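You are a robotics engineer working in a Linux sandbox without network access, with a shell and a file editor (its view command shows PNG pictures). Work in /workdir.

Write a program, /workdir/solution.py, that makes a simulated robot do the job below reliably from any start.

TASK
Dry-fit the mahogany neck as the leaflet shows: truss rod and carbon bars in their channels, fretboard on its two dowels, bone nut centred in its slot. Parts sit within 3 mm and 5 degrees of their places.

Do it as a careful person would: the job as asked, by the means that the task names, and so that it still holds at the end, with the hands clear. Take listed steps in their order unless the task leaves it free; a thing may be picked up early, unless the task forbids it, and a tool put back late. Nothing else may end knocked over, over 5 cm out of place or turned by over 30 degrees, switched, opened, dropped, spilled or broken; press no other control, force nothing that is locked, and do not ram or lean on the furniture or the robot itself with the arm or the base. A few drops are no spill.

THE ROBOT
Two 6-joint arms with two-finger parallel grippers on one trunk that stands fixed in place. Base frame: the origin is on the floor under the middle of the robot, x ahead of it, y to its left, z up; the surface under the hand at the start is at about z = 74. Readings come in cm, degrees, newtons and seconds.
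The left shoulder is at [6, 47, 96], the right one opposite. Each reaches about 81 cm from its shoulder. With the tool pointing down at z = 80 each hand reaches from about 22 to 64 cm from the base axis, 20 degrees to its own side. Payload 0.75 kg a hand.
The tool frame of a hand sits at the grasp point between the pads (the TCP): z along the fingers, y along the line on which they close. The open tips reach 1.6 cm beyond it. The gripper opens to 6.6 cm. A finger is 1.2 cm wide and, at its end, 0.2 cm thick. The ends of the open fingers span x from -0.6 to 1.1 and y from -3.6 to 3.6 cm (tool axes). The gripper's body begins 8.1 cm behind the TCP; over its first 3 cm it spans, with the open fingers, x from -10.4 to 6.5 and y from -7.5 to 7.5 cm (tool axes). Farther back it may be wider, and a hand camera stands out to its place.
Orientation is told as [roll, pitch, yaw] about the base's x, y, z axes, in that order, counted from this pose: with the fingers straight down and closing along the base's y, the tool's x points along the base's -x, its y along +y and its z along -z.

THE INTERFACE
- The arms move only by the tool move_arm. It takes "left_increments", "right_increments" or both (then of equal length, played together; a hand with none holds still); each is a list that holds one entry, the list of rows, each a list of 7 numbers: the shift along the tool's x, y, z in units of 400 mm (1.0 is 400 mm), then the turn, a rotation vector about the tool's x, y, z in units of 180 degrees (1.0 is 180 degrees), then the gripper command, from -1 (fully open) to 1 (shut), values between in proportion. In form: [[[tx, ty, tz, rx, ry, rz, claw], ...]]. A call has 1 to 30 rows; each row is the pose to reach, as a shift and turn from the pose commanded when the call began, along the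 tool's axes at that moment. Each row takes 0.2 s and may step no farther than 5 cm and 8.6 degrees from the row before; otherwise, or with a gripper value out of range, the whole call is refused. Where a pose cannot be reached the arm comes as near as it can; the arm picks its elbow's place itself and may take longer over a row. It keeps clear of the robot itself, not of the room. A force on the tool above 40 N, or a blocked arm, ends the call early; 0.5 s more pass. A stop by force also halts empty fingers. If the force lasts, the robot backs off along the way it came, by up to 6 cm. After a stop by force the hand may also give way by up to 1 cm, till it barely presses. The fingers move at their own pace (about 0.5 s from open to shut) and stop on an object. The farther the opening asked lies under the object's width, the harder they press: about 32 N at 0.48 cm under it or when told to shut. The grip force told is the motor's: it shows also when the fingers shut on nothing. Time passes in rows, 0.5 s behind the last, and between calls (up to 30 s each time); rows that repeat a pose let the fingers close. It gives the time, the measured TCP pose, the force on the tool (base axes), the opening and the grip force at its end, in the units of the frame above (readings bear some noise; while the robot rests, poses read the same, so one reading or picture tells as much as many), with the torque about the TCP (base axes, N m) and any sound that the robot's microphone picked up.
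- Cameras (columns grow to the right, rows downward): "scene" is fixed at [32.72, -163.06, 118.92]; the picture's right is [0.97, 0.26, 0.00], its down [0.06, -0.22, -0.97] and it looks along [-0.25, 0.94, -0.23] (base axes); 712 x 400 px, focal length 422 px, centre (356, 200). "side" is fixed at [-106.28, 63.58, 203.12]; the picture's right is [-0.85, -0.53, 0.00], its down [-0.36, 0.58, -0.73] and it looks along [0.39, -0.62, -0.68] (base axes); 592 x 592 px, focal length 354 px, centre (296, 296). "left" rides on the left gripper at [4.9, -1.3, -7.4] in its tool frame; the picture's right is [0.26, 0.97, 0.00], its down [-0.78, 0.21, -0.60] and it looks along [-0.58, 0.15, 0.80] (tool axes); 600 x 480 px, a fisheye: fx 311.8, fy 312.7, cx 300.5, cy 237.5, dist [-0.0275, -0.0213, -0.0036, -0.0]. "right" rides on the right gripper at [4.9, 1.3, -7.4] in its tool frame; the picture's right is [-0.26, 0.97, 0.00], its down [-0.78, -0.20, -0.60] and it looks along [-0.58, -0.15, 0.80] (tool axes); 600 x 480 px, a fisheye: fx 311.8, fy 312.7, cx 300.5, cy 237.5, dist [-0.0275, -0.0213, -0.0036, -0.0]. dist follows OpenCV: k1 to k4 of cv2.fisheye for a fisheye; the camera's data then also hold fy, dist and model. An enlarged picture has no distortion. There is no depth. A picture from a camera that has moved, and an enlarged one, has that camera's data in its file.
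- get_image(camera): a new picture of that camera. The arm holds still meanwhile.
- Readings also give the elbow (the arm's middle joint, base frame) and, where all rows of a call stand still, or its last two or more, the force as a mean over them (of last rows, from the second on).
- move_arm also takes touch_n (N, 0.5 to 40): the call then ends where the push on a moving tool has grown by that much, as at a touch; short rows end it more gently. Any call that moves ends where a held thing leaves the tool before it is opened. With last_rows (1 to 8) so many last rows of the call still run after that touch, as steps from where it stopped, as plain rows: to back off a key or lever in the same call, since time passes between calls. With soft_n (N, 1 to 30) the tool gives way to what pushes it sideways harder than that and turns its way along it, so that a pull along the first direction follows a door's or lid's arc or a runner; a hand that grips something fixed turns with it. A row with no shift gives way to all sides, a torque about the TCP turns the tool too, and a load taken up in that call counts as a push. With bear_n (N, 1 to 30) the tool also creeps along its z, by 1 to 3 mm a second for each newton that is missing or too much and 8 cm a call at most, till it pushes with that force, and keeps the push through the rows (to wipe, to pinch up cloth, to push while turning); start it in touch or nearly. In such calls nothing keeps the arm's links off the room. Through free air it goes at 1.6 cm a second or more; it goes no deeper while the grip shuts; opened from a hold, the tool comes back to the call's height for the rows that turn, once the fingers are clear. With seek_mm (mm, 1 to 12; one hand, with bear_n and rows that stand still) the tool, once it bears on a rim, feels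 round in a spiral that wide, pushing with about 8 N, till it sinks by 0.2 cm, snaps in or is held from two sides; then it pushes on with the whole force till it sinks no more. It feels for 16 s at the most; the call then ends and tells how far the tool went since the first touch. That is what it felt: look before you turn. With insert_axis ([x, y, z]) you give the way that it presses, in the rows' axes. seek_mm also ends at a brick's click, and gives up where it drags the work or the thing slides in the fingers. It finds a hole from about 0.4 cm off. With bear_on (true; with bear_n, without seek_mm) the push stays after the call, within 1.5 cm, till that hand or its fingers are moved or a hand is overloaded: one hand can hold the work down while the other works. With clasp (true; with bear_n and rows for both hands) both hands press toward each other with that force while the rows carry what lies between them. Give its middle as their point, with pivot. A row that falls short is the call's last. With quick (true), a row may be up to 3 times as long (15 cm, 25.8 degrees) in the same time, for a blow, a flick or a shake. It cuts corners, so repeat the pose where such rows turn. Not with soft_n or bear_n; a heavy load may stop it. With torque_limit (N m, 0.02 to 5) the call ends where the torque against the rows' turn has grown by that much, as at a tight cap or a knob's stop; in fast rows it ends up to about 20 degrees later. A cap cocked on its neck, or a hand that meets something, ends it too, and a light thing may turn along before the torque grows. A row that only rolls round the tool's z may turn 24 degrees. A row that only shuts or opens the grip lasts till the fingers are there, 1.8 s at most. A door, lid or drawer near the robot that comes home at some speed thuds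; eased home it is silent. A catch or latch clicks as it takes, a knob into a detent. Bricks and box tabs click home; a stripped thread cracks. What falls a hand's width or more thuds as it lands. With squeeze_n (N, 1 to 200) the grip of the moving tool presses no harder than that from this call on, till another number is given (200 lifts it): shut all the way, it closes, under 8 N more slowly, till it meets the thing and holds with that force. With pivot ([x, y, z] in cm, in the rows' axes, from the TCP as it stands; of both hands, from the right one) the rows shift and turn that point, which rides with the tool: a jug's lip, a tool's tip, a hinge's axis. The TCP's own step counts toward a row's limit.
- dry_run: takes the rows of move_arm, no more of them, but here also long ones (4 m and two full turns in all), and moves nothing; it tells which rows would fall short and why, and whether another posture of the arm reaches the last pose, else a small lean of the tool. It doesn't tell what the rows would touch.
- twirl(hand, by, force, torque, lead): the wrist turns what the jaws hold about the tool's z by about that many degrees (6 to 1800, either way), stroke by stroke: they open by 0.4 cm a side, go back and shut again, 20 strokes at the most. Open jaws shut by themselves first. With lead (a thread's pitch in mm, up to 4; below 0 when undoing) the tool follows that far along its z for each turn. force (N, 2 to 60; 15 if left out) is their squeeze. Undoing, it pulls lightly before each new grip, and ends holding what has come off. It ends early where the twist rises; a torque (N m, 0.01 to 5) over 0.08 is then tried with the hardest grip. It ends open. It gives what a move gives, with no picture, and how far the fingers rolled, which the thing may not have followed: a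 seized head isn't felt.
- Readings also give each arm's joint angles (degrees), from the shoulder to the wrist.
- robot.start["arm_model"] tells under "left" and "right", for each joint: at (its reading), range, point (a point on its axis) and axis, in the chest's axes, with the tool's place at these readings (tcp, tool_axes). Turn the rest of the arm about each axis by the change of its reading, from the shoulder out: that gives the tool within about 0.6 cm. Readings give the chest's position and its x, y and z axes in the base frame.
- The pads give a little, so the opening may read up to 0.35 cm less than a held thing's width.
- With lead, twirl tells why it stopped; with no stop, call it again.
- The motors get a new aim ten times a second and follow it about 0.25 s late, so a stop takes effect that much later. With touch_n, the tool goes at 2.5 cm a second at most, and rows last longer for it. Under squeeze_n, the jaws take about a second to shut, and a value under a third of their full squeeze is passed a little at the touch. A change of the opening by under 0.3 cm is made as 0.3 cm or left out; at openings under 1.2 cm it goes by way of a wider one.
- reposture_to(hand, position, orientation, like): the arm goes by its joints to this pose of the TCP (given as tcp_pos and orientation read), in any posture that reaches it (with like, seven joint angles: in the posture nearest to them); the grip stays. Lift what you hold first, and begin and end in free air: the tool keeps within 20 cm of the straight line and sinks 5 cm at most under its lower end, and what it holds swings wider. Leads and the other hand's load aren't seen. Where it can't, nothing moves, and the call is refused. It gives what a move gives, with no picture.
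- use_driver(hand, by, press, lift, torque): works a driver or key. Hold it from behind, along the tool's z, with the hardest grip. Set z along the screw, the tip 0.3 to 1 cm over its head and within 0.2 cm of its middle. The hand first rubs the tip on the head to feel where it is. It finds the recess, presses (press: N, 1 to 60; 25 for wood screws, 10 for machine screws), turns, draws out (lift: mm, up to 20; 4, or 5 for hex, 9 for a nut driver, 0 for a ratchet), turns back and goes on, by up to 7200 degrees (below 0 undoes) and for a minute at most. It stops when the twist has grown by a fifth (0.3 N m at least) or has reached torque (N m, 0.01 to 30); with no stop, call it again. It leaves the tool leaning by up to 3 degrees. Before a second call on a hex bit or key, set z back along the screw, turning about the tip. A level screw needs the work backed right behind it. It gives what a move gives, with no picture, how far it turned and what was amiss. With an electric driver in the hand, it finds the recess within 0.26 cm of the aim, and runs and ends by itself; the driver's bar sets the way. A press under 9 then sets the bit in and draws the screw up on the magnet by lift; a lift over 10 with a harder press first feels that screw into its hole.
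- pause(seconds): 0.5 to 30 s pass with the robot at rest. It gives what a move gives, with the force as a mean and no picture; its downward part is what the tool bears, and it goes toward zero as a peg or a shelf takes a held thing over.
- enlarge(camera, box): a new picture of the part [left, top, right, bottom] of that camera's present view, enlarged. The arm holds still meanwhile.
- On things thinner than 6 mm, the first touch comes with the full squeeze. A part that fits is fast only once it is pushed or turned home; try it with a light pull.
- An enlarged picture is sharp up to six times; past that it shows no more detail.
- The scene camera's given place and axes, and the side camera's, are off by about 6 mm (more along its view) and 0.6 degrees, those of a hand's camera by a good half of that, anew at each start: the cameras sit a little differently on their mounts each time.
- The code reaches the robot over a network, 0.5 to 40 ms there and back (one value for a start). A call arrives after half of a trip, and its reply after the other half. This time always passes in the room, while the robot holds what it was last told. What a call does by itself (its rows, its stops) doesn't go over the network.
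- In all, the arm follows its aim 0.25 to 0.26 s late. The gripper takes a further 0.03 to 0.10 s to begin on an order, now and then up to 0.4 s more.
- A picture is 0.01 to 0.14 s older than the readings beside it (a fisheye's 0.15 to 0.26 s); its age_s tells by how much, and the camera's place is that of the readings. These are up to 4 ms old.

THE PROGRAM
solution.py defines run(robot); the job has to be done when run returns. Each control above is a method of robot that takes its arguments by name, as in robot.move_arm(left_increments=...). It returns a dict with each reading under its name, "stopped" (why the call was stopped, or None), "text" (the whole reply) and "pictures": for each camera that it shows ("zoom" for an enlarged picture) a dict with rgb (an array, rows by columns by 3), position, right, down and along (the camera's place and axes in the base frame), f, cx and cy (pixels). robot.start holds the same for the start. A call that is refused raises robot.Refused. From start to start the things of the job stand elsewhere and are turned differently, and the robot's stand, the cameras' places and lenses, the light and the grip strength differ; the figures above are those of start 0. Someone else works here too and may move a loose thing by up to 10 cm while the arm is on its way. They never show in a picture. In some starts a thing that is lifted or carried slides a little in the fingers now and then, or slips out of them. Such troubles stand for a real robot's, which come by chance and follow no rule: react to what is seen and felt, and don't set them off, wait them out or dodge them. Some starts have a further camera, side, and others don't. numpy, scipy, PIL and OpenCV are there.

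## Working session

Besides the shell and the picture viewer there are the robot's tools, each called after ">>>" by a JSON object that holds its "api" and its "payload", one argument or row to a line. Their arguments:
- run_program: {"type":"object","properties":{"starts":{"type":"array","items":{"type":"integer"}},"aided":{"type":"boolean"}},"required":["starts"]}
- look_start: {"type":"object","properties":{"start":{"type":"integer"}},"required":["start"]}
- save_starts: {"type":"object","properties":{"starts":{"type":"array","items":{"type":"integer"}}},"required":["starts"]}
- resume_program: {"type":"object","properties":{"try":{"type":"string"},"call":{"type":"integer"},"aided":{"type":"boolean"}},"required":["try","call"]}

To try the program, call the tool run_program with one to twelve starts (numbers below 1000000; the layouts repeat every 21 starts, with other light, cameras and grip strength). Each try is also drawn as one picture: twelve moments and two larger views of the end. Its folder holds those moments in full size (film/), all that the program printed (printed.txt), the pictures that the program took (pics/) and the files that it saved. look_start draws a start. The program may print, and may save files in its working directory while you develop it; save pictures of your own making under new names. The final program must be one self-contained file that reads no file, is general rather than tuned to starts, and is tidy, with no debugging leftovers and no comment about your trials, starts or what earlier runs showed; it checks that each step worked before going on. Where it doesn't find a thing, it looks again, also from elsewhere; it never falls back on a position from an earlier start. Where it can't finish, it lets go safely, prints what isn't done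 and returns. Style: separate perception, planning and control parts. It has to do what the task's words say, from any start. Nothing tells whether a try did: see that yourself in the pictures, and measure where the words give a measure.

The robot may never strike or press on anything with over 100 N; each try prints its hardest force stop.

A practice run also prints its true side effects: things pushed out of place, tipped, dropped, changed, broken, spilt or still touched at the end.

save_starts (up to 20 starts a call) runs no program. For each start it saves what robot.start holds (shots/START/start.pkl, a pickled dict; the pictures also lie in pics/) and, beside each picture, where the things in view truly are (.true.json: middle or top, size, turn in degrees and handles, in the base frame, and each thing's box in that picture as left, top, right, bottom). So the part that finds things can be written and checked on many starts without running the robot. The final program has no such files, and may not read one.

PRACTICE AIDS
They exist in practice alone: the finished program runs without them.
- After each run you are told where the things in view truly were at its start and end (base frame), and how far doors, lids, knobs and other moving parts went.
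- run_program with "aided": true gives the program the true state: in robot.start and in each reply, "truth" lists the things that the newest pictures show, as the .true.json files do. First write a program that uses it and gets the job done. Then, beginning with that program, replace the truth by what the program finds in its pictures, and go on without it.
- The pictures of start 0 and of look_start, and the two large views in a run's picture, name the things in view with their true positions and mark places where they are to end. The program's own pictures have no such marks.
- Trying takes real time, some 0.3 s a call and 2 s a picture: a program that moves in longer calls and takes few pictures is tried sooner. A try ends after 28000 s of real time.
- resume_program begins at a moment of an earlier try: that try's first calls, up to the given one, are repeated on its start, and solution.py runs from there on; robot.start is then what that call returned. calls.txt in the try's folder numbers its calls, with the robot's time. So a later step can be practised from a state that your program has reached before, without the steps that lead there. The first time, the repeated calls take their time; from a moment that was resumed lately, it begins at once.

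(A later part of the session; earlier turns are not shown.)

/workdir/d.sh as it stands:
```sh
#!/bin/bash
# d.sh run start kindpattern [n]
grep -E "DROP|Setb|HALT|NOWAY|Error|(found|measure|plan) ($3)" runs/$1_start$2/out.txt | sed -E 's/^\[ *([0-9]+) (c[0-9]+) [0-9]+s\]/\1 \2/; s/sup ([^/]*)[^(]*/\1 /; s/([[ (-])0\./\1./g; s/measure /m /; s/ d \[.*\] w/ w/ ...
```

```bash
cd /workdir && for s in 148 128 134 139; do echo == $s; ./d.sh 043 $s 'fret' 1,200 | sed -n '/plan B/,$p' | head -17; done
```

```text
== 148
277 c1033 plan B left cost 2.8 tip [-.02 9.53 -.85] z [.1 -.34 -.93] to (-13.07 -9.10 1.90) y-4.4
281 c1052 m B .91 (9.75 2.08 1.65) y5.9 p0.1 r0.6 w 5.81 T[9.8 2.1 1.7] y6 t0
282 c1065 DROP B 2 .5 tip [-7.25 3.19 6.22]
! held thing left the tool (injected).
282 c1068 DROP B 4 .9 tip [-7.48 3.34 8.17]
300 c1165 found B (13.19 -.59 1.22) y-18.9 p-2.2 r0.6
306 c1176 plan B right cost 4.6 tip [.03 -16.56 -.82] z [-.09 .5 -.86] to (-12.97 -9.11 1.90) y-4.6
310 c1191 m B .94 (13.18 -.51 1.24) y-18.8 p-2.3 r-.4 w 6.58 T[13.2 -.5 1.3] y-19 t2
315 c1223 m B .42 (-11.42 -9.15 4.45) y-8.6 p-6.4 r-.6 w 5.60 T[-10.8 -9.4 4.1] y-10 t8
316 c1229 plan B right cost .9 tip [0 .47 -.03] z [0 .34 -.94] to (.00 -8.54 3.40) y-.0
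320 c1244 m B .32 (-12.77 -8.94 1.99) y-5.2 p-.0 r-1.5 w 6.54 T[-11.4 -9 1.9] y-9 t0
! B is not where it should be.
338 c1338 found B (-11.46 -9.10 2.17) y-8.5 p0.0 r1.8
344 c1349 plan B right cost .9 tip [0 .47 -.03] z [0 .34 -.94] to (.00 -8.54 3.40) y-.0
348 c1363 m B .93 (-11.44 -9.08 2.05) y-8.5 p-.1 r0.3 w 6.54 T[-11.4 -9 1.9] y-9 t0
353 c1387 m B .93 (-.10 -8.78 5.25) y0.2 p-1.7 r0.4 w 4.97 T[-.1 -8.9 5.2] y0 t2
357 c1402 m B .90 (-.29 -8.30 4.54) y-.9 p-1.4 r-.3 w 4.97 T[-.3 -8.4 4.5] y-1 t2
== 128
537 c1921 plan B right cost 2.6 tip [-.02 -6.53 -.88] z [.1 .34 -.93] to (-14.55 -5.78 1.90) y6.7
541 c1936 m B .90 (9.13 -8.53 1.69) y-2.3 p-.1 r0.3 w 6.55 T[9.1 -8.5 1.7] y-2 t0
542 c1944 DROP B 2 .7 tip [-13.17 -12.03 6.55]
! held thing left the tool (injected).
560 c2043 found B (-5.54 -7.41 1.56) y-.1 p-.4 r-31.2
566 c2054 plan B NONE
567 c2054 plan B NONE
! B is out of reach.
585 c2149 found B (-5.53 -7.42 1.56) y-.1 p-.4 r-31.3
591 c2159 plan B NONE
592 c2159 plan B NONE
! B is out of reach.
610 c2252 found B (-5.54 -7.43 1.59) y-.1 p-.4 r-31.3
621 c2271 plan B NONE
622 c2271 plan B NONE
! B is out of reach.
640 c2366 found B (-5.53 -7.41 1.56) y-.1 p-.4 r-31.4
== 134
241 c848 plan B right cost 2.4 tip [-.02 -.6 -.02] z [.04 .62 -.79] to (.00 -8.54 3.40) y-.0
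245 c866 m B .96 (11.29 -1.14 1.70) y-8.1 p-.0 r0.3 w 6.59 T[11.3 -1.1 1.7] y-8 t0
246 c877 DROP B 2 .7 tip [.21 -9.07 5.96]
! held thing left the tool (injected).
265 c978 found B None
! B was not found.
290 c1081 found B None
! B was not found.
315 c1189 found B None
! B was not found.
340 c1290 found B None
! B was not found.
365 c1397 found B None
! B was not found.
390 c1501 found B None
! B was not found.
415 c1603 found B None
== 139
224 c799 plan B right cost 1.0 tip [0 .47 -.03] z [0 .34 -.94] to (.00 -8.54 3.40) y-.0
228 c817 m B .93 (11.72 -5.22 1.68) y0.4 p0.1 r1.0 w 6.57 T[11.7 -5.2 1.7] y0 t0
229 c829 DROP B 2 1.0 tip [.07 -7.79 6.32]
! held thing left the tool (injected).
229 c832 DROP B 4 .3 tip [-.5 -8.2 6.86]
249 c933 found B None
! B was not found.
279 c1047 found B None
! B was not found.
312 c1171 found B None
! B was not found.
342 c1282 found B None
! B was not found.
366 c1377 found B None
! B was not found.
399 c1499 found B None
! B was not found.
```

```bash
cd /workdir; ls; wc -l src/*
```

```text
__pycache__
att.py
brief.sh
build.py
c.sh
d.sh
det.py
detall.sh
dev.py
devlib.py
exp
hooks.py
log.sh
mock.py
mockall.sh
mont.py
pics
plot.py
refit.py
runs
shots
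show.py
slips.py
solution.py
src
src_bak_025
src_bak_031
src_bak_034
src_bak_035
src_bak_036
src_bak_037
src_bak_038
src_bak_039
src_bak_042
src_bak_043
start0
sub.py
v
    26 src/00_head.py
   184 src/10_geometry.py
   268 src/20_models.py
   197 src/25_parts.py
   384 src/30_perception.py
   126 src/40_calibration.py
   343 src/50_planning.py
   180 src/60_control.py
   333 src/70_workshop.py
   493 src/80_job.py
  2534 total
```

```bash
cd /workdir; cat src/80_job*
```

```text
# ======================================================================================================
# The job: takes each part to its seat, and checks every step
# ======================================================================================================
class Fitter(Workshop):
    """Fits the parts in the leaflet's order. It keeps count of what it moves to get at them, so that nothing strays far."""
    PATIENCE = 12

    def __init__(self, robot):
        super().__init__(robot)
        self.rakes, self.shoves, self.pulled = 0, 0, 0.0

    def pick(self, part, transfer):
        """Takes a part and lifts it clear."""
        hand, kind, grasp = transfer.hand, part.kind, shifted(transfer.grasp["tool"], part.lift * Z)
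        part.place, part.width, part.stubborn = transfer.start, transfer.grasp["width"], False
        up = way_out(part.place @ grasp)
        self.go(hand, shifted(part.place @ grasp, 3.5 * up))
        hand.busy = True
        hand.grip(roomy_width(part.place @ grasp, part.width, self.solids(part)))
        marks = point(grasp, TIP) + np.outer((0, 0.2, -0.2), kind.shape.axis * kind.shape.size)
        slack = [(0.06, 0.06, 0.04), (0.1, 0.2, 0.1), (0.1, 0.2, 0.1)]
        self.measure(hand, part, marks, slack, kind.doubt, origin(part.place), to_grip=True)
        tool = part.place @ grasp
        if finger_room(tool, part.width, self.solids(part)) < -0.1:
            raise Trouble(f"there is no room to grip the {kind.name}")
        tips = np.array([(x, side * hand.opening / 2, TIP_Z) for x in TIP_X for side in (-1, 1)])
        above = 0.9 + part.width * abs(tool[2, 1])
        hand.glide(shifted(tool, above * up))
        hand.settle(tips, carry(tool, tips) + above * up, np.full(tips.shape, 0.1), up)
        hand.nudge(np.outer(np.linspace(0, -above, 5)[1:], up))
        hand.settle(tips, carry(tool, tips), np.tile((0.08, 0.08, 0.05), (4, 1)), up, first=0)
        slip = twist_between(inverse(grasp), inverse(hand.tool) @ part.place, TIP) * (1, 0, 1, 0, 1, 0)
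        hand.grip(0)
        hold = twisted(inverse(grasp), slip, TIP)
        hand.held, part.hold, part.home = part, flush_hold(hold, kind.shape) if any(kind.cants) else hold, part.place
        self.note("gripped", hand, part)
        self.check_grip(hand)
        hand.rise(2.5 + part.overhang, up)
        self.check_grip(hand)

    def check_grip(self, hand):
        """Makes sure that the hand has its part. One that has twisted over between the pads is put down on the spot."""
        part = hand.held
        if not part or hand.opening < max(0.6 * part.width - 0.1, part.width - 1):
            if part and hand.opening > 0.2:
                hand.push(12, 8)
                self.release(hand)
            hand.held = None
            raise Trouble(f"the {hand.side} hand has lost its part")

    def measure_held(self, hand, marks):
        self.check_grip(hand)
        part, turned = hand.held, np.kron(np.eye(2), hand.tool[:3, :3])
        part.place = hand.tool @ part.hold
        doubt = turned @ np.diag(part.kind.looseness ** 2) @ turned.T
        self.measure(hand, part, marks, part.kind.slack, doubt, point(hand.tool, TIP))

    def release(self, hand):
        part, hand.held = hand.held, None
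        part.place = hand.tool @ part.hold
        hand.grip(open_width(part.width))
        hand.rise(3.5, way_out(hand.tool))

    def marks(self, hand, kind, goal):
        """A kind's marks; of a long one, the first is at the end that the other hand sees best."""
        marks = np.array(kind.marks, float)
        if kind.long and point(goal, marks[0])[1] * self.end_of(hand) > point(goal, marks[1])[1] * self.end_of(hand):
            marks[:2] = marks[1::-1]
        return marks

    def offsets(self, part, goal, marks):
        offsets = carry(part.place, marks) - carry(goal, marks)
        self.note("offsets", part, offsets)
        return offsets

    def hover(self, hand, place, marks, height, scale):
        """Settles the held part so far above a place."""
        part = hand.held
        hand.settle(carry(part.hold, marks), carry(place, marks) + height * Z, scale * np.array(part.kind.slack))

    def line_up(self, hand, place, marks):
        """Brings the held part close above a place, till the pictures agree that it is there."""
        part = hand.held
        height = 0.35 if part.kind.long else 0.7
        for _ in range(3):
            hand.glide(shifted(place, (height + 0.35) * Z) @ inverse(part.hold))
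            self.hover(hand, place, marks, height, 3)
            expected = part.hold
            self.measure_held(hand, marks)
            if norm(carry(part.hold, marks) - carry(expected, marks)).max() < (0.45 if part.kind.long else 0.25):
                return

    def set_down(self, hand, place):
        """Lays the held part on a free place."""
        part = hand.held
        marks = self.marks(hand, part.kind, place)
        place = canted(hand, place, point(place, marks[0]))
        self.go(hand, shifted(place, (2 + part.overhang) * Z) @ inverse(part.hold))
        with suppress(Trouble):
            self.measure_held(hand, marks)
        self.check_grip(hand)
        hand.glide(shifted(place, 0.9 * Z) @ inverse(part.hold))
        self.hover(hand, place, marks, 0.5, 3)
        hand.nudge(np.outer(np.arange(1, 8) * 0.1, -Z))
        self.release(hand)

    def room_to_sink(self, hand, goal):
        """How far the held part can go down to its goal before the fingers touch something."""
        part = hand.held
        grip = point(inverse(part.hold), TIP)
        drop = max(0, point(part.place, grip)[2] - point(goal, grip)[2])
        return drop - min(drop, release_height(shifted(hand.tool, -drop * Z), part.width, self.solids(part), drop))

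    def rock_in(self, hand, goal, marks, onward):
        """Rocks a rod or bar down if it has found its groove; tells whether it will drop into place when it is let go."""
        part, kind = hand.held, hand.held.kind
        self.measure_held(hand, marks)
        offsets = self.offsets(part, goal, marks)
        for _ in range(2 if offsets[0, 2] < kind.seat - 0.15 and abs(offsets[0] @ kind.across) < 0.25 else 0):
            slide = onward * (0.22 - offsets[0] @ onward)
            depth = self.room_to_sink(hand, goal) + 0.25
            hand.nudge(np.vstack([np.linspace(0, slide, 5)[1:], slide + wiggle(kind.across, depth)]))
            self.measure_held(hand, marks)
            offsets = self.offsets(part, goal, marks)
            if np.all(offsets[:, 2] < (0.65 * kind.seat, kind.seat + 0.75)) and abs(offsets[:, :2]).max() < 0.25:
                return True
        return False

    def push_in(self, hand, goal, marks):
        """Pushes a small part down from above its seat, and tells whether it is well in. For a dowel, that is felt."""
        part, kind = hand.held, hand.held.kind
        if kind.backoff:
            hand.slide(kind.backoff * kind.onward)
        part.place = hand.tool @ part.hold
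        foot = point(part.place, (0, 0, marks[0, 2]))
        above = origin(part.place)[2] - origin(goal)[2] - kind.seat
        depth = self.room_to_sink(hand, goal)
        if kind is NUT_KIND:
            depth = max(depth, above + 0.12) + 0.1
        inside = hand.sink(foot, depth, kind.across, 0.3, kind.firmness, above + 0.2) - above
        self.note("inside", round(inside, 2))
        if kind is DOWEL_KIND:
            return inside > 0.45
        for _ in range(3 if inside > 0.04 else 0):
            self.measure_held(hand, marks)
            offsets = self.offsets(part, goal, marks)
            height = offsets[:2, 2].mean()
            if height > kind.seat - 0.08 or abs(offsets[:2, 1]).max() > (0.15 if height > 0.17 else 0.3):
                return False
            if abs(offsets[0, 0]) < 0.12:
                return True
            hand.slide(-offsets[0, 0] * X)
        return False

    def thread_on(self, hand, goal, marks):
        """Steers the fretboard down once one of its holes is on a dowel; tells whether both have got there."""
        part, kind = hand.held, hand.held.kind
        for last in (False, False, False, True):
            self.measure_held(hand, marks)
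            offsets = self.offsets(part, goal, marks)[:2]
            threaded = (offsets[:, 2] < kind.seat - 0.15) & (norm(offsets[:, :2]) < 0.25)
            if threaded.all() and offsets[:, 2].max() < kind.seat / 2:
                return True
            if last or not threaded.any():
                return False
            slide = -X * offsets[~threaded, 0].sum() / 2
            depth = self.room_to_sink(hand, goal) + 0.1
            hand.nudge(np.vstack([np.linspace(0, slide, 3)[1:], slide + wiggle(kind.across, depth)]))

    def seat(self, hand, goal):
        """Offers the held part to its seat, one end first if it is long, till it is so far in that it can be let go."""
        part = hand.held
        kind, marks = part.kind, self.marks(hand, part.kind, goal)
        onward = unit(point(goal, marks[0]) - point(goal, marks[1])) if kind.onward is None else kind.onward
        self.go(hand, shifted(entry_pose(hand, goal, marks, onward), 1.5 * Z) @ inverse(part.hold))
        self.measure_held(hand, marks)
        entry = entry_pose(hand, goal, marks, onward)
        if not kind.long:
            lowest = shifted(entry, kind.backoff * onward - kind.seat * Z) @ inverse(part.hold)
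            room = kind.seat - release_height(lowest, part.width, self.solids(part), 1)
            self.note("room", round(room, 2))
            if room < 0.02:
                part.lift = min(0.2, part.lift + 0.1)
                raise Trouble(f"the {kind.name} is gripped too low")
        drift = np.zeros(3)
        for attempt in range(7):
            self.line_up(hand, entry, marks)
            if kind.long:
                aside, shifts = feeling(kind.across, attempt)
                self.hover(hand, shifted(entry, aside - drift), marks, 0.15, 1)
                self.offsets(Part(kind, hand.tool @ part.hold), entry, marks)
                hand.nudge(shifts)
                done = self.thread_on(hand, goal, marks) if kind is BOARD_KIND else self.rock_in(hand, goal, marks, onward)
            else:
                self.hover(hand, shifted(entry, scatter(kind.across, attempt)), marks, 0.2, 1)
                self.offsets(Part(kind, hand.tool @ part.hold), entry, marks)
                done = self.push_in(hand, goal, marks)
            if done:
                return self.release(hand)
            if kind is BOARD_KIND:
                drift = np.clip(drift + 0.5 * self.offsets(part, goal, marks)[0] * (1, 1, 0), -0.25, 0.25)
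            hand.nudge(wiggle(kind.across, -1.0, 0.15)[1::2])
            hand.rise(kind.seat)
        for dowel in (other for other in self.parts if kind is BOARD_KIND and other.kind is DOWEL_KIND):
            dowel.goal = None
        raise Trouble(f"the {kind.name} does not go in")

    def poise(self, hand, tool, opening):
        """Brings a hand's fingertips exactly to a tool pose."""
        self.go(hand, shifted(tool, 3.2 * Z))
        hand.grip(opening)
        self.look(hand)
        tips = np.array([(x, 0, TIP_Z) for x in TIP_X])
        hand.glide(shifted(tool, 0.8 * Z))
        hand.settle(tips, carry(tool, tips), np.tile((0.06, 0.06, 0.12), (2, 1)))

    def rake(self, edge, way, distance):
        """Sets shut fingertips down behind a point of a thing's upper edge, and draws it along; returns the hand."""
        tools = fingertip_poses([edge - gap * way - 0.45 * Z for gap in (0.7, 1.0, 1.3)], range(0, 360, 15))
        small = [solid.grown(0.2) for part in self.parts if not part.kind.long and part.place is not None
                 for solid in part.shape.solids_at(part.place)]
        hand, tool = plan_touch(self.hands, tools, 0, self.solids() + small, 0.12, (distance + 0.5) * way)
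        self.poise(hand, tool, 0)
        hand.glide(shifted(tool, (free_travel(tool, 0, way, self.solids()) + distance) * way), 0.4, free=False)
        hand.glide(shifted(hand.tool, 0.4 * (Z - way)), free=False)
        hand.rise(3.5)
        hand.grip(FULL_OPENING)
        return hand

    def rake_board(self, board, swing, distance):
        """Swings the fretboard on its rest by its far edge; returns the hand, or None if none can reach."""
        for y in np.sign(board[:3, 1] @ swing.along) * np.array([10, 16, 22]):
            edge = point(board, (-board_half_width(y) * np.sign(board[:3, 0] @ swing.way), y, 0.3))
            with suppress(OutOfReach):
                return self.rake(edge, swing.way, distance * (BOARD_SPAN + abs(y)) / (2 * BOARD_SPAN))
        return None

    def pull(self, swing, distance):
        """Takes the fretboard's rest by the end of a cross bar, and swings it; returns the hand."""
        hand, tool = swing.plan_pull(self.hands, self.solids(), distance)
        self.poise(hand, tool, swing.OPENING)
        inward = min(1.0, free_travel(tool, swing.OPENING, -swing.way, self.solids()))
        hand.glide(shifted(tool, -inward * swing.way), 0.3, free=False)
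        hand.grip(0)
        hand.glide(swing(hand.tool, distance), 0.4, free=False)
        hand.grip(swing.OPENING)
        hand.rise(4, -hand.tool[:3, 2])
        return hand

    def draw_nearer(self, part):
        """Swings one end of the fretboard toward the robot, on its rest or with it, if that helps; tells whether it does."""
        rest, hand, start = self.stands[BOARD_REST], self.nearer_hand(origin(part.place)), part.place
        swing, solids = Swing(rest, point(hand.calibration.mounting(), hand.linkage.shoulder)), self.solids(part, BOARD_REST)
        offsets = (carry(start, np.outer((-BOARD_SPAN, BOARD_SPAN), Y)) - origin(rest)) @ swing.way
        if abs(start[2, 3] - BOARD_REST.size[2] - 0.3) > 0.3 or abs(offsets).max() > 4.5:
            return False
        board, bars = carry(start, BOARD.wires), carry(shifted(rest, 0.7 * swing.way), BOARD_REST.wires)
        raking = swing.room(board, 3.8 - offsets.clip(0).sum(), solids)
        pulling = swing.room(np.vstack([board, bars]), (7.5 - self.pulled) * (offsets[0] < 0.4), solids)
        pulling = swing.longest_pull(self.hands, self.solids(), pulling)
        options = [(0.0, 0.0, 0.0), *((0.3 + 0.3 * self.rakes, share * raking, 0.0) for share in (1, 0.7)),
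                   *((0.8, share * pulling, share * pulling) for share in (1, 0.8))]
        costs = [effort + fetching_cost(self.hands, part.kind, swing(start, distance), solids + BOARD_REST.solids_at(swing(rest, pulled)))
                 for effort, distance, pulled in options]
        _, distance, pulled = options[np.argmin(costs)] if np.isfinite(min(costs)) else options[3 if pulling else 1]
        if distance < 0.5:
            return False
        hand = self.pull(swing, distance) if pulled else self.rake_board(start, swing, distance)
        if not hand:
            return False
        self.rakes, self.pulled = self.rakes + (not pulled), self.pulled + pulled
        self.stands[BOARD_REST] = swing(rest, pulled)
        part.place, *others = (swing(start, share * distance) for share in (1, 0.8, 0.6, 0.4, 0.2, 0))
        self.measure(hand, part, np.array(part.kind.marks), part.kind.slack, spread(0.5, 1.5), origin(part.place), others)
        if pulled:
            rest = part.place @ inverse(start) @ rest
            self.stands[BOARD_REST] = pose(origin(rest) * (1, 1, 0), levelled(rest))
        return True

    def heave(self, part):
        """Lifts the fretboard by its heel, while the other end may trail, and works it onto the neck; tells whether it can."""
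        x, y, _ = origin(part.place)
        place = pose((0, y + 1, NECK_TOP + 0.75), turn(-22 * DEG * np.sign(x), Z))
        transfer = plan_transfer(self.hands, BOARD_BY_ITS_HEEL, part.place, place, self.solids(part), 0)
        self.note("plan", part, transfer)
        if not transfer.hand or abs(x) < 5:
            return False
        hand = transfer.hand
        self.pick(part, transfer)
        for aside, above in ((4.5, 3.8), (4.5, 0), (0, 0)):
            hand.glide(shifted(place, (aside * np.sign(x), 0, above)) @ inverse(part.hold), 0.6, free=False)
        self.release(hand)
        hand.busy = False
        self.take_stock()
        return True

    def shove_block(self, part):
        """Shoves the dowel block away from a small part that is close beside it; tells whether it does."""
        block, body = self.stands.get(BLOCK), part.shape.solids_at(part.place)
        if block is None or self.shoves > 1 or clearance(carry(block, BLOCK.wires), body) > 1.3:
            return False
        sides = np.vstack([block[:3, :2].T, -block[:3, :2].T])
        way = sides[(sides @ (origin(block) - origin(part.place))).argmax()]
        middle = origin(block) - way * BLOCK.size[0] / 2 + Z * BLOCK.size[2] / 2
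        edges = [middle + offset * np.cross(Z, way) for offset in signed(1, 2, 3)]
        edge = min(edges, key=lambda edge: norm(edge - middle) + 9 * (clearance(edge - 0.6 * way, body) < 0.7))
        if clearance(carry(shifted(block, 2.2 * way), BLOCK.wires), self.solids(BLOCK, part)) < 0.2:
            return False
        self.shoves += 1
        self.rake(edge + 0.12 * Z, way, 2.0)
        self.take_stock()
        return True

    def press(self, part, mark, depth, slide):
        """Presses a part down above one of its marks by some depth, and slides it."""
        spot = point(part.place, (*(0.9 * mark[:2]), 0)) + Z * part.shape.size[2] / 2
        tools = fingertip_poses([spot + 0.25 * Z], range(0, 360, 15))
        if part.kind.long and slide.any():
            tools = tools[(abs(tools[:, 2, 0]) > 0.3) | (abs(tools[:, 1, 0]) > 0.9)]
        hand, tool = plan_touch(self.hands, tools, 0, self.solids(part))
        self.poise(hand, tool, 0)
        touch = point(hand.tool @ inverse(tool), spot + 0.25 * Z)
        hand.sink(touch, touch[2] - spot[2] + depth + 0.05, part.kind.across, 0.08, part.kind.firmness)
        if slide.any():
            hand.nudge(np.outer(np.arange(1, 8 if part.kind.long else 3) * 0.15, -Z))
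            hand.slide(slide)
        hand.rise(3.5)
        hand.grip(2)
        return hand

    def straighten(self, nut):
        """Pushes a nut that leans, or stands beside its slot, back against the fretboard's end; returns the hand."""
        face = carry(nut.place, nut.shape.corners)[:, 1].max()
        return self.rake(np.array([origin(nut.place)[0], face, NECK_TOP + 0.85]), -Y, face - NUT_SLOT[1] + 0.2)

    def confirm(self, hand, part, goal):
        """Looks whether a part that was let go sits at its goal; presses it home if it stands proud or has slid."""
        kind, along = part.kind, goal[:3, 1] * (part.kind is not DOWEL_KIND)
        for extra in (0, 0.1, 0.2, 0.3, None):
            if kind is BAR_KIND and lies_flush(self.side_views(part, goal), goal, 0.2):
                part.place = part.goal = goal
                return
            marks, last, part.place = self.marks(hand, kind, goal), part.place, goal
            hand.busy = True
            self.measure(hand, part, marks, kind.slack, kind.doubt, origin(goal), [last, *toppled(goal) * (kind is DOWEL_KIND)])
            hand.busy = False
            offsets = self.offsets(part, goal, marks)
            heights, slid = offsets[:, 2], offsets.mean(axis=0) @ along
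            astray = abs(offsets - slid * along)[:, :2].max()
            if heights.min() < -0.3 or astray > (0.9 if kind is NUT_KIND else 0.45) or abs(slid) > 1.5 + kind.play:
                break
            askew = kind is NUT_KIND and nut_is_askew(offsets)
            if heights.max() < 0.18 and np.all(abs(offsets[:, :2]) < kind.tolerance) and not askew:
                part.goal = goal
                return
            if extra is None:
                break
            if askew:
                hand = self.straighten(part)
            else:
                slide = -slid * along * (abs(slid) > 0.15)
                hand = self.press(part, marks[heights[:2].argmax()], max(0, heights[:2].max()) + extra, slide)
        raise Trouble(f"the {kind.name} is not seated")

    def stand_by(self, part):
        """Brings the hand that is nearer to a part to where it sees it."""
        hand = self.nearer_hand(origin(part.place))
        self.view_from(hand, origin(part.place), np.array([-10, 0, 20]))
        return hand

    def free_goals(self, kind):
        taken = [origin(part.goal) for part in self.parts if part.kind is kind and part.goal is not None]
        return [goal for goal in kind.goals if all(norm(origin(goal) - spot) > 0.5 for spot in taken)]

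    def plan(self, part, start, goal, seat=None, limit=25.0):
        seat = part.kind.seat if seat is None else seat
        return plan_transfer(self.hands, part.kind, start, goal, self.solids(part), seat, limit)

    def can_take_out(self, part, goal):
        """A dowel is never taken out of its seat again: when it sticks, the neck comes up with it."""
        return part.kind is not DOWEL_KIND and self.plan(part, part.place, goal).hand is not None

    def places_for(self, part, attitude=UPRIGHT):
        """Free places for a part. On the rod's rest it keeps away from small parts that stand higher than that."""
        small = [solid for other in self.parts if not other.kind.long and other.place is not None
                 for solid in other.shape.solids_at(other.place) if solid.corners[:, 2].max() > ROD_REST.size[2] - 0.1]
        solids = self.solids(part) + [solid.grown(0.8) for solid in small if part.kind.long]
        return resting_places(part, self.stands.get(ROD_REST), solids, attitude)

    def relay(self, part, goals, limit=25.0, attitude=UPRIGHT):
        """Moves a part to a place from which a goal costs less than the limit; tells whether there was one."""
        for place in self.places_for(part, attitude):
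            if any(self.plan(part, place, goal, limit=limit).hand for goal in goals):
                transfer = self.plan(part, part.place, place, seat=0)
                if transfer.hand:
                    self.note("plan", part, transfer)
                    self.pick(part, transfer)
                    self.set_down(transfer.hand, transfer.goal)
                    part.place, transfer.hand.busy = place, False
                    return True
        return False

    def make_easier(self, part, goals, cost):
        """Does something that makes it easier to fetch a part; tells whether there was anything."""
        if part.kind is BOARD_KIND and self.draw_nearer(part):
            return True
        if self.relay(part, goals, min(25, cost - 1.5)):
            return True
        if part.fallen and np.isinf(cost) and self.relay(part, self.places_for(part)[:8], attitude=part.shape.stances[1][0]):
            return True
        if part.kind is BOARD_KIND and np.isinf(cost):
            return self.heave(part)
        return not part.kind.long and self.shove_block(part)

    def advance(self, kind):
        """Seats one part of a kind, or makes that easier: by clearing it of small parts, or by moving it."""
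        self.note("state")
        loose = [part for part in self.parts if part.goal is None and part.place is not None]
        goals = self.free_goals(kind)
        for part, goal in itertools.product((part for part in loose if part.kind is kind), goals):
            goal = part.nearest(goal)
            if part.engages(goal) and not (part.stubborn and self.can_take_out(part, goal)):
                part.stubborn = True
                return self.confirm(self.stand_by(part), part, goal)
        options = [(self.plan(part, part.place, goal), part) for part in loose if part.kind is kind for goal in goals]
        if not options:
            raise Trouble(f"the {kind.name} was not found")
        transfer, part = min(options, key=lambda option: option[0].cost)
        for small in (small for small in loose if kind.long and not small.kind.long):
            if clearance(carry(small.place, small.shape.wires), part.shape.solids_at(part.place)) < 0.3:
                if self.relay(small, small.kind.goals):
                    return
        if transfer.cost > kind.ease and self.make_easier(part, goals, transfer.cost):
            return
        self.note("plan", part, transfer)
        if not transfer.hand:
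            raise Trouble(f"the {kind.name} is out of reach")
        self.pick(part, transfer)
        self.seat(transfer.hand, transfer.goal)
        self.confirm(transfer.hand, part, transfer.goal)

    def fit_all(self, kind):
        for _ in range(10):
            if not self.free_goals(kind):
                return
            self.advance(kind)
        raise Trouble(f"the {kind.name} does not get nearer to its seat")

    def put_back(self, hand):
        """Frees a hand: its part goes back to where it was, or to a free place."""
        part = hand.held
        solids = self.solids(part)
        free = self.places_for(part)
        places = (easiest_pose(hand, place, solids) for place in ((part.home, *free) if part.kind.long else (*free, part.home)))
        with suppress(Trouble):
            hand.rest()
            self.check_grip(hand)
            for place in itertools.islice((place for place in places if place is not None), 5):
                with suppress(Trouble):
                    hand.rise(1.5)
                    return self.set_down(hand, place)
                self.check_grip(hand)
            hand.push(12, 8)
            self.release(hand)

    def let_go(self):
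        """Puts down what the hands hold, and takes them away."""
        for hand in self.hands:
            if hand.held:
                self.put_back(hand)
            hand.held, hand.busy = None, False
        for hand in self.hands:
            with suppress(Trouble):
                self.park(hand)

    def work(self):
        """Does the job, and takes stock anew after each setback; returns the kinds that are left undone."""
        for _ in range(self.PATIENCE):
            try:
                self.take_stock()
                for kind in KINDS:
                    self.fit_all(kind)
                break
            except Trouble as trouble:
                print(f"Setback: {trouble}.")
            finally:
                self.let_go()
        return [kind for kind in KINDS if self.free_goals(kind)]


def run(robot):
    undone = Fitter(robot).work()
    print("Not fitted: " + ", ".join(kind.name for kind in undone) + "." if undone else "All parts are seated.")
```

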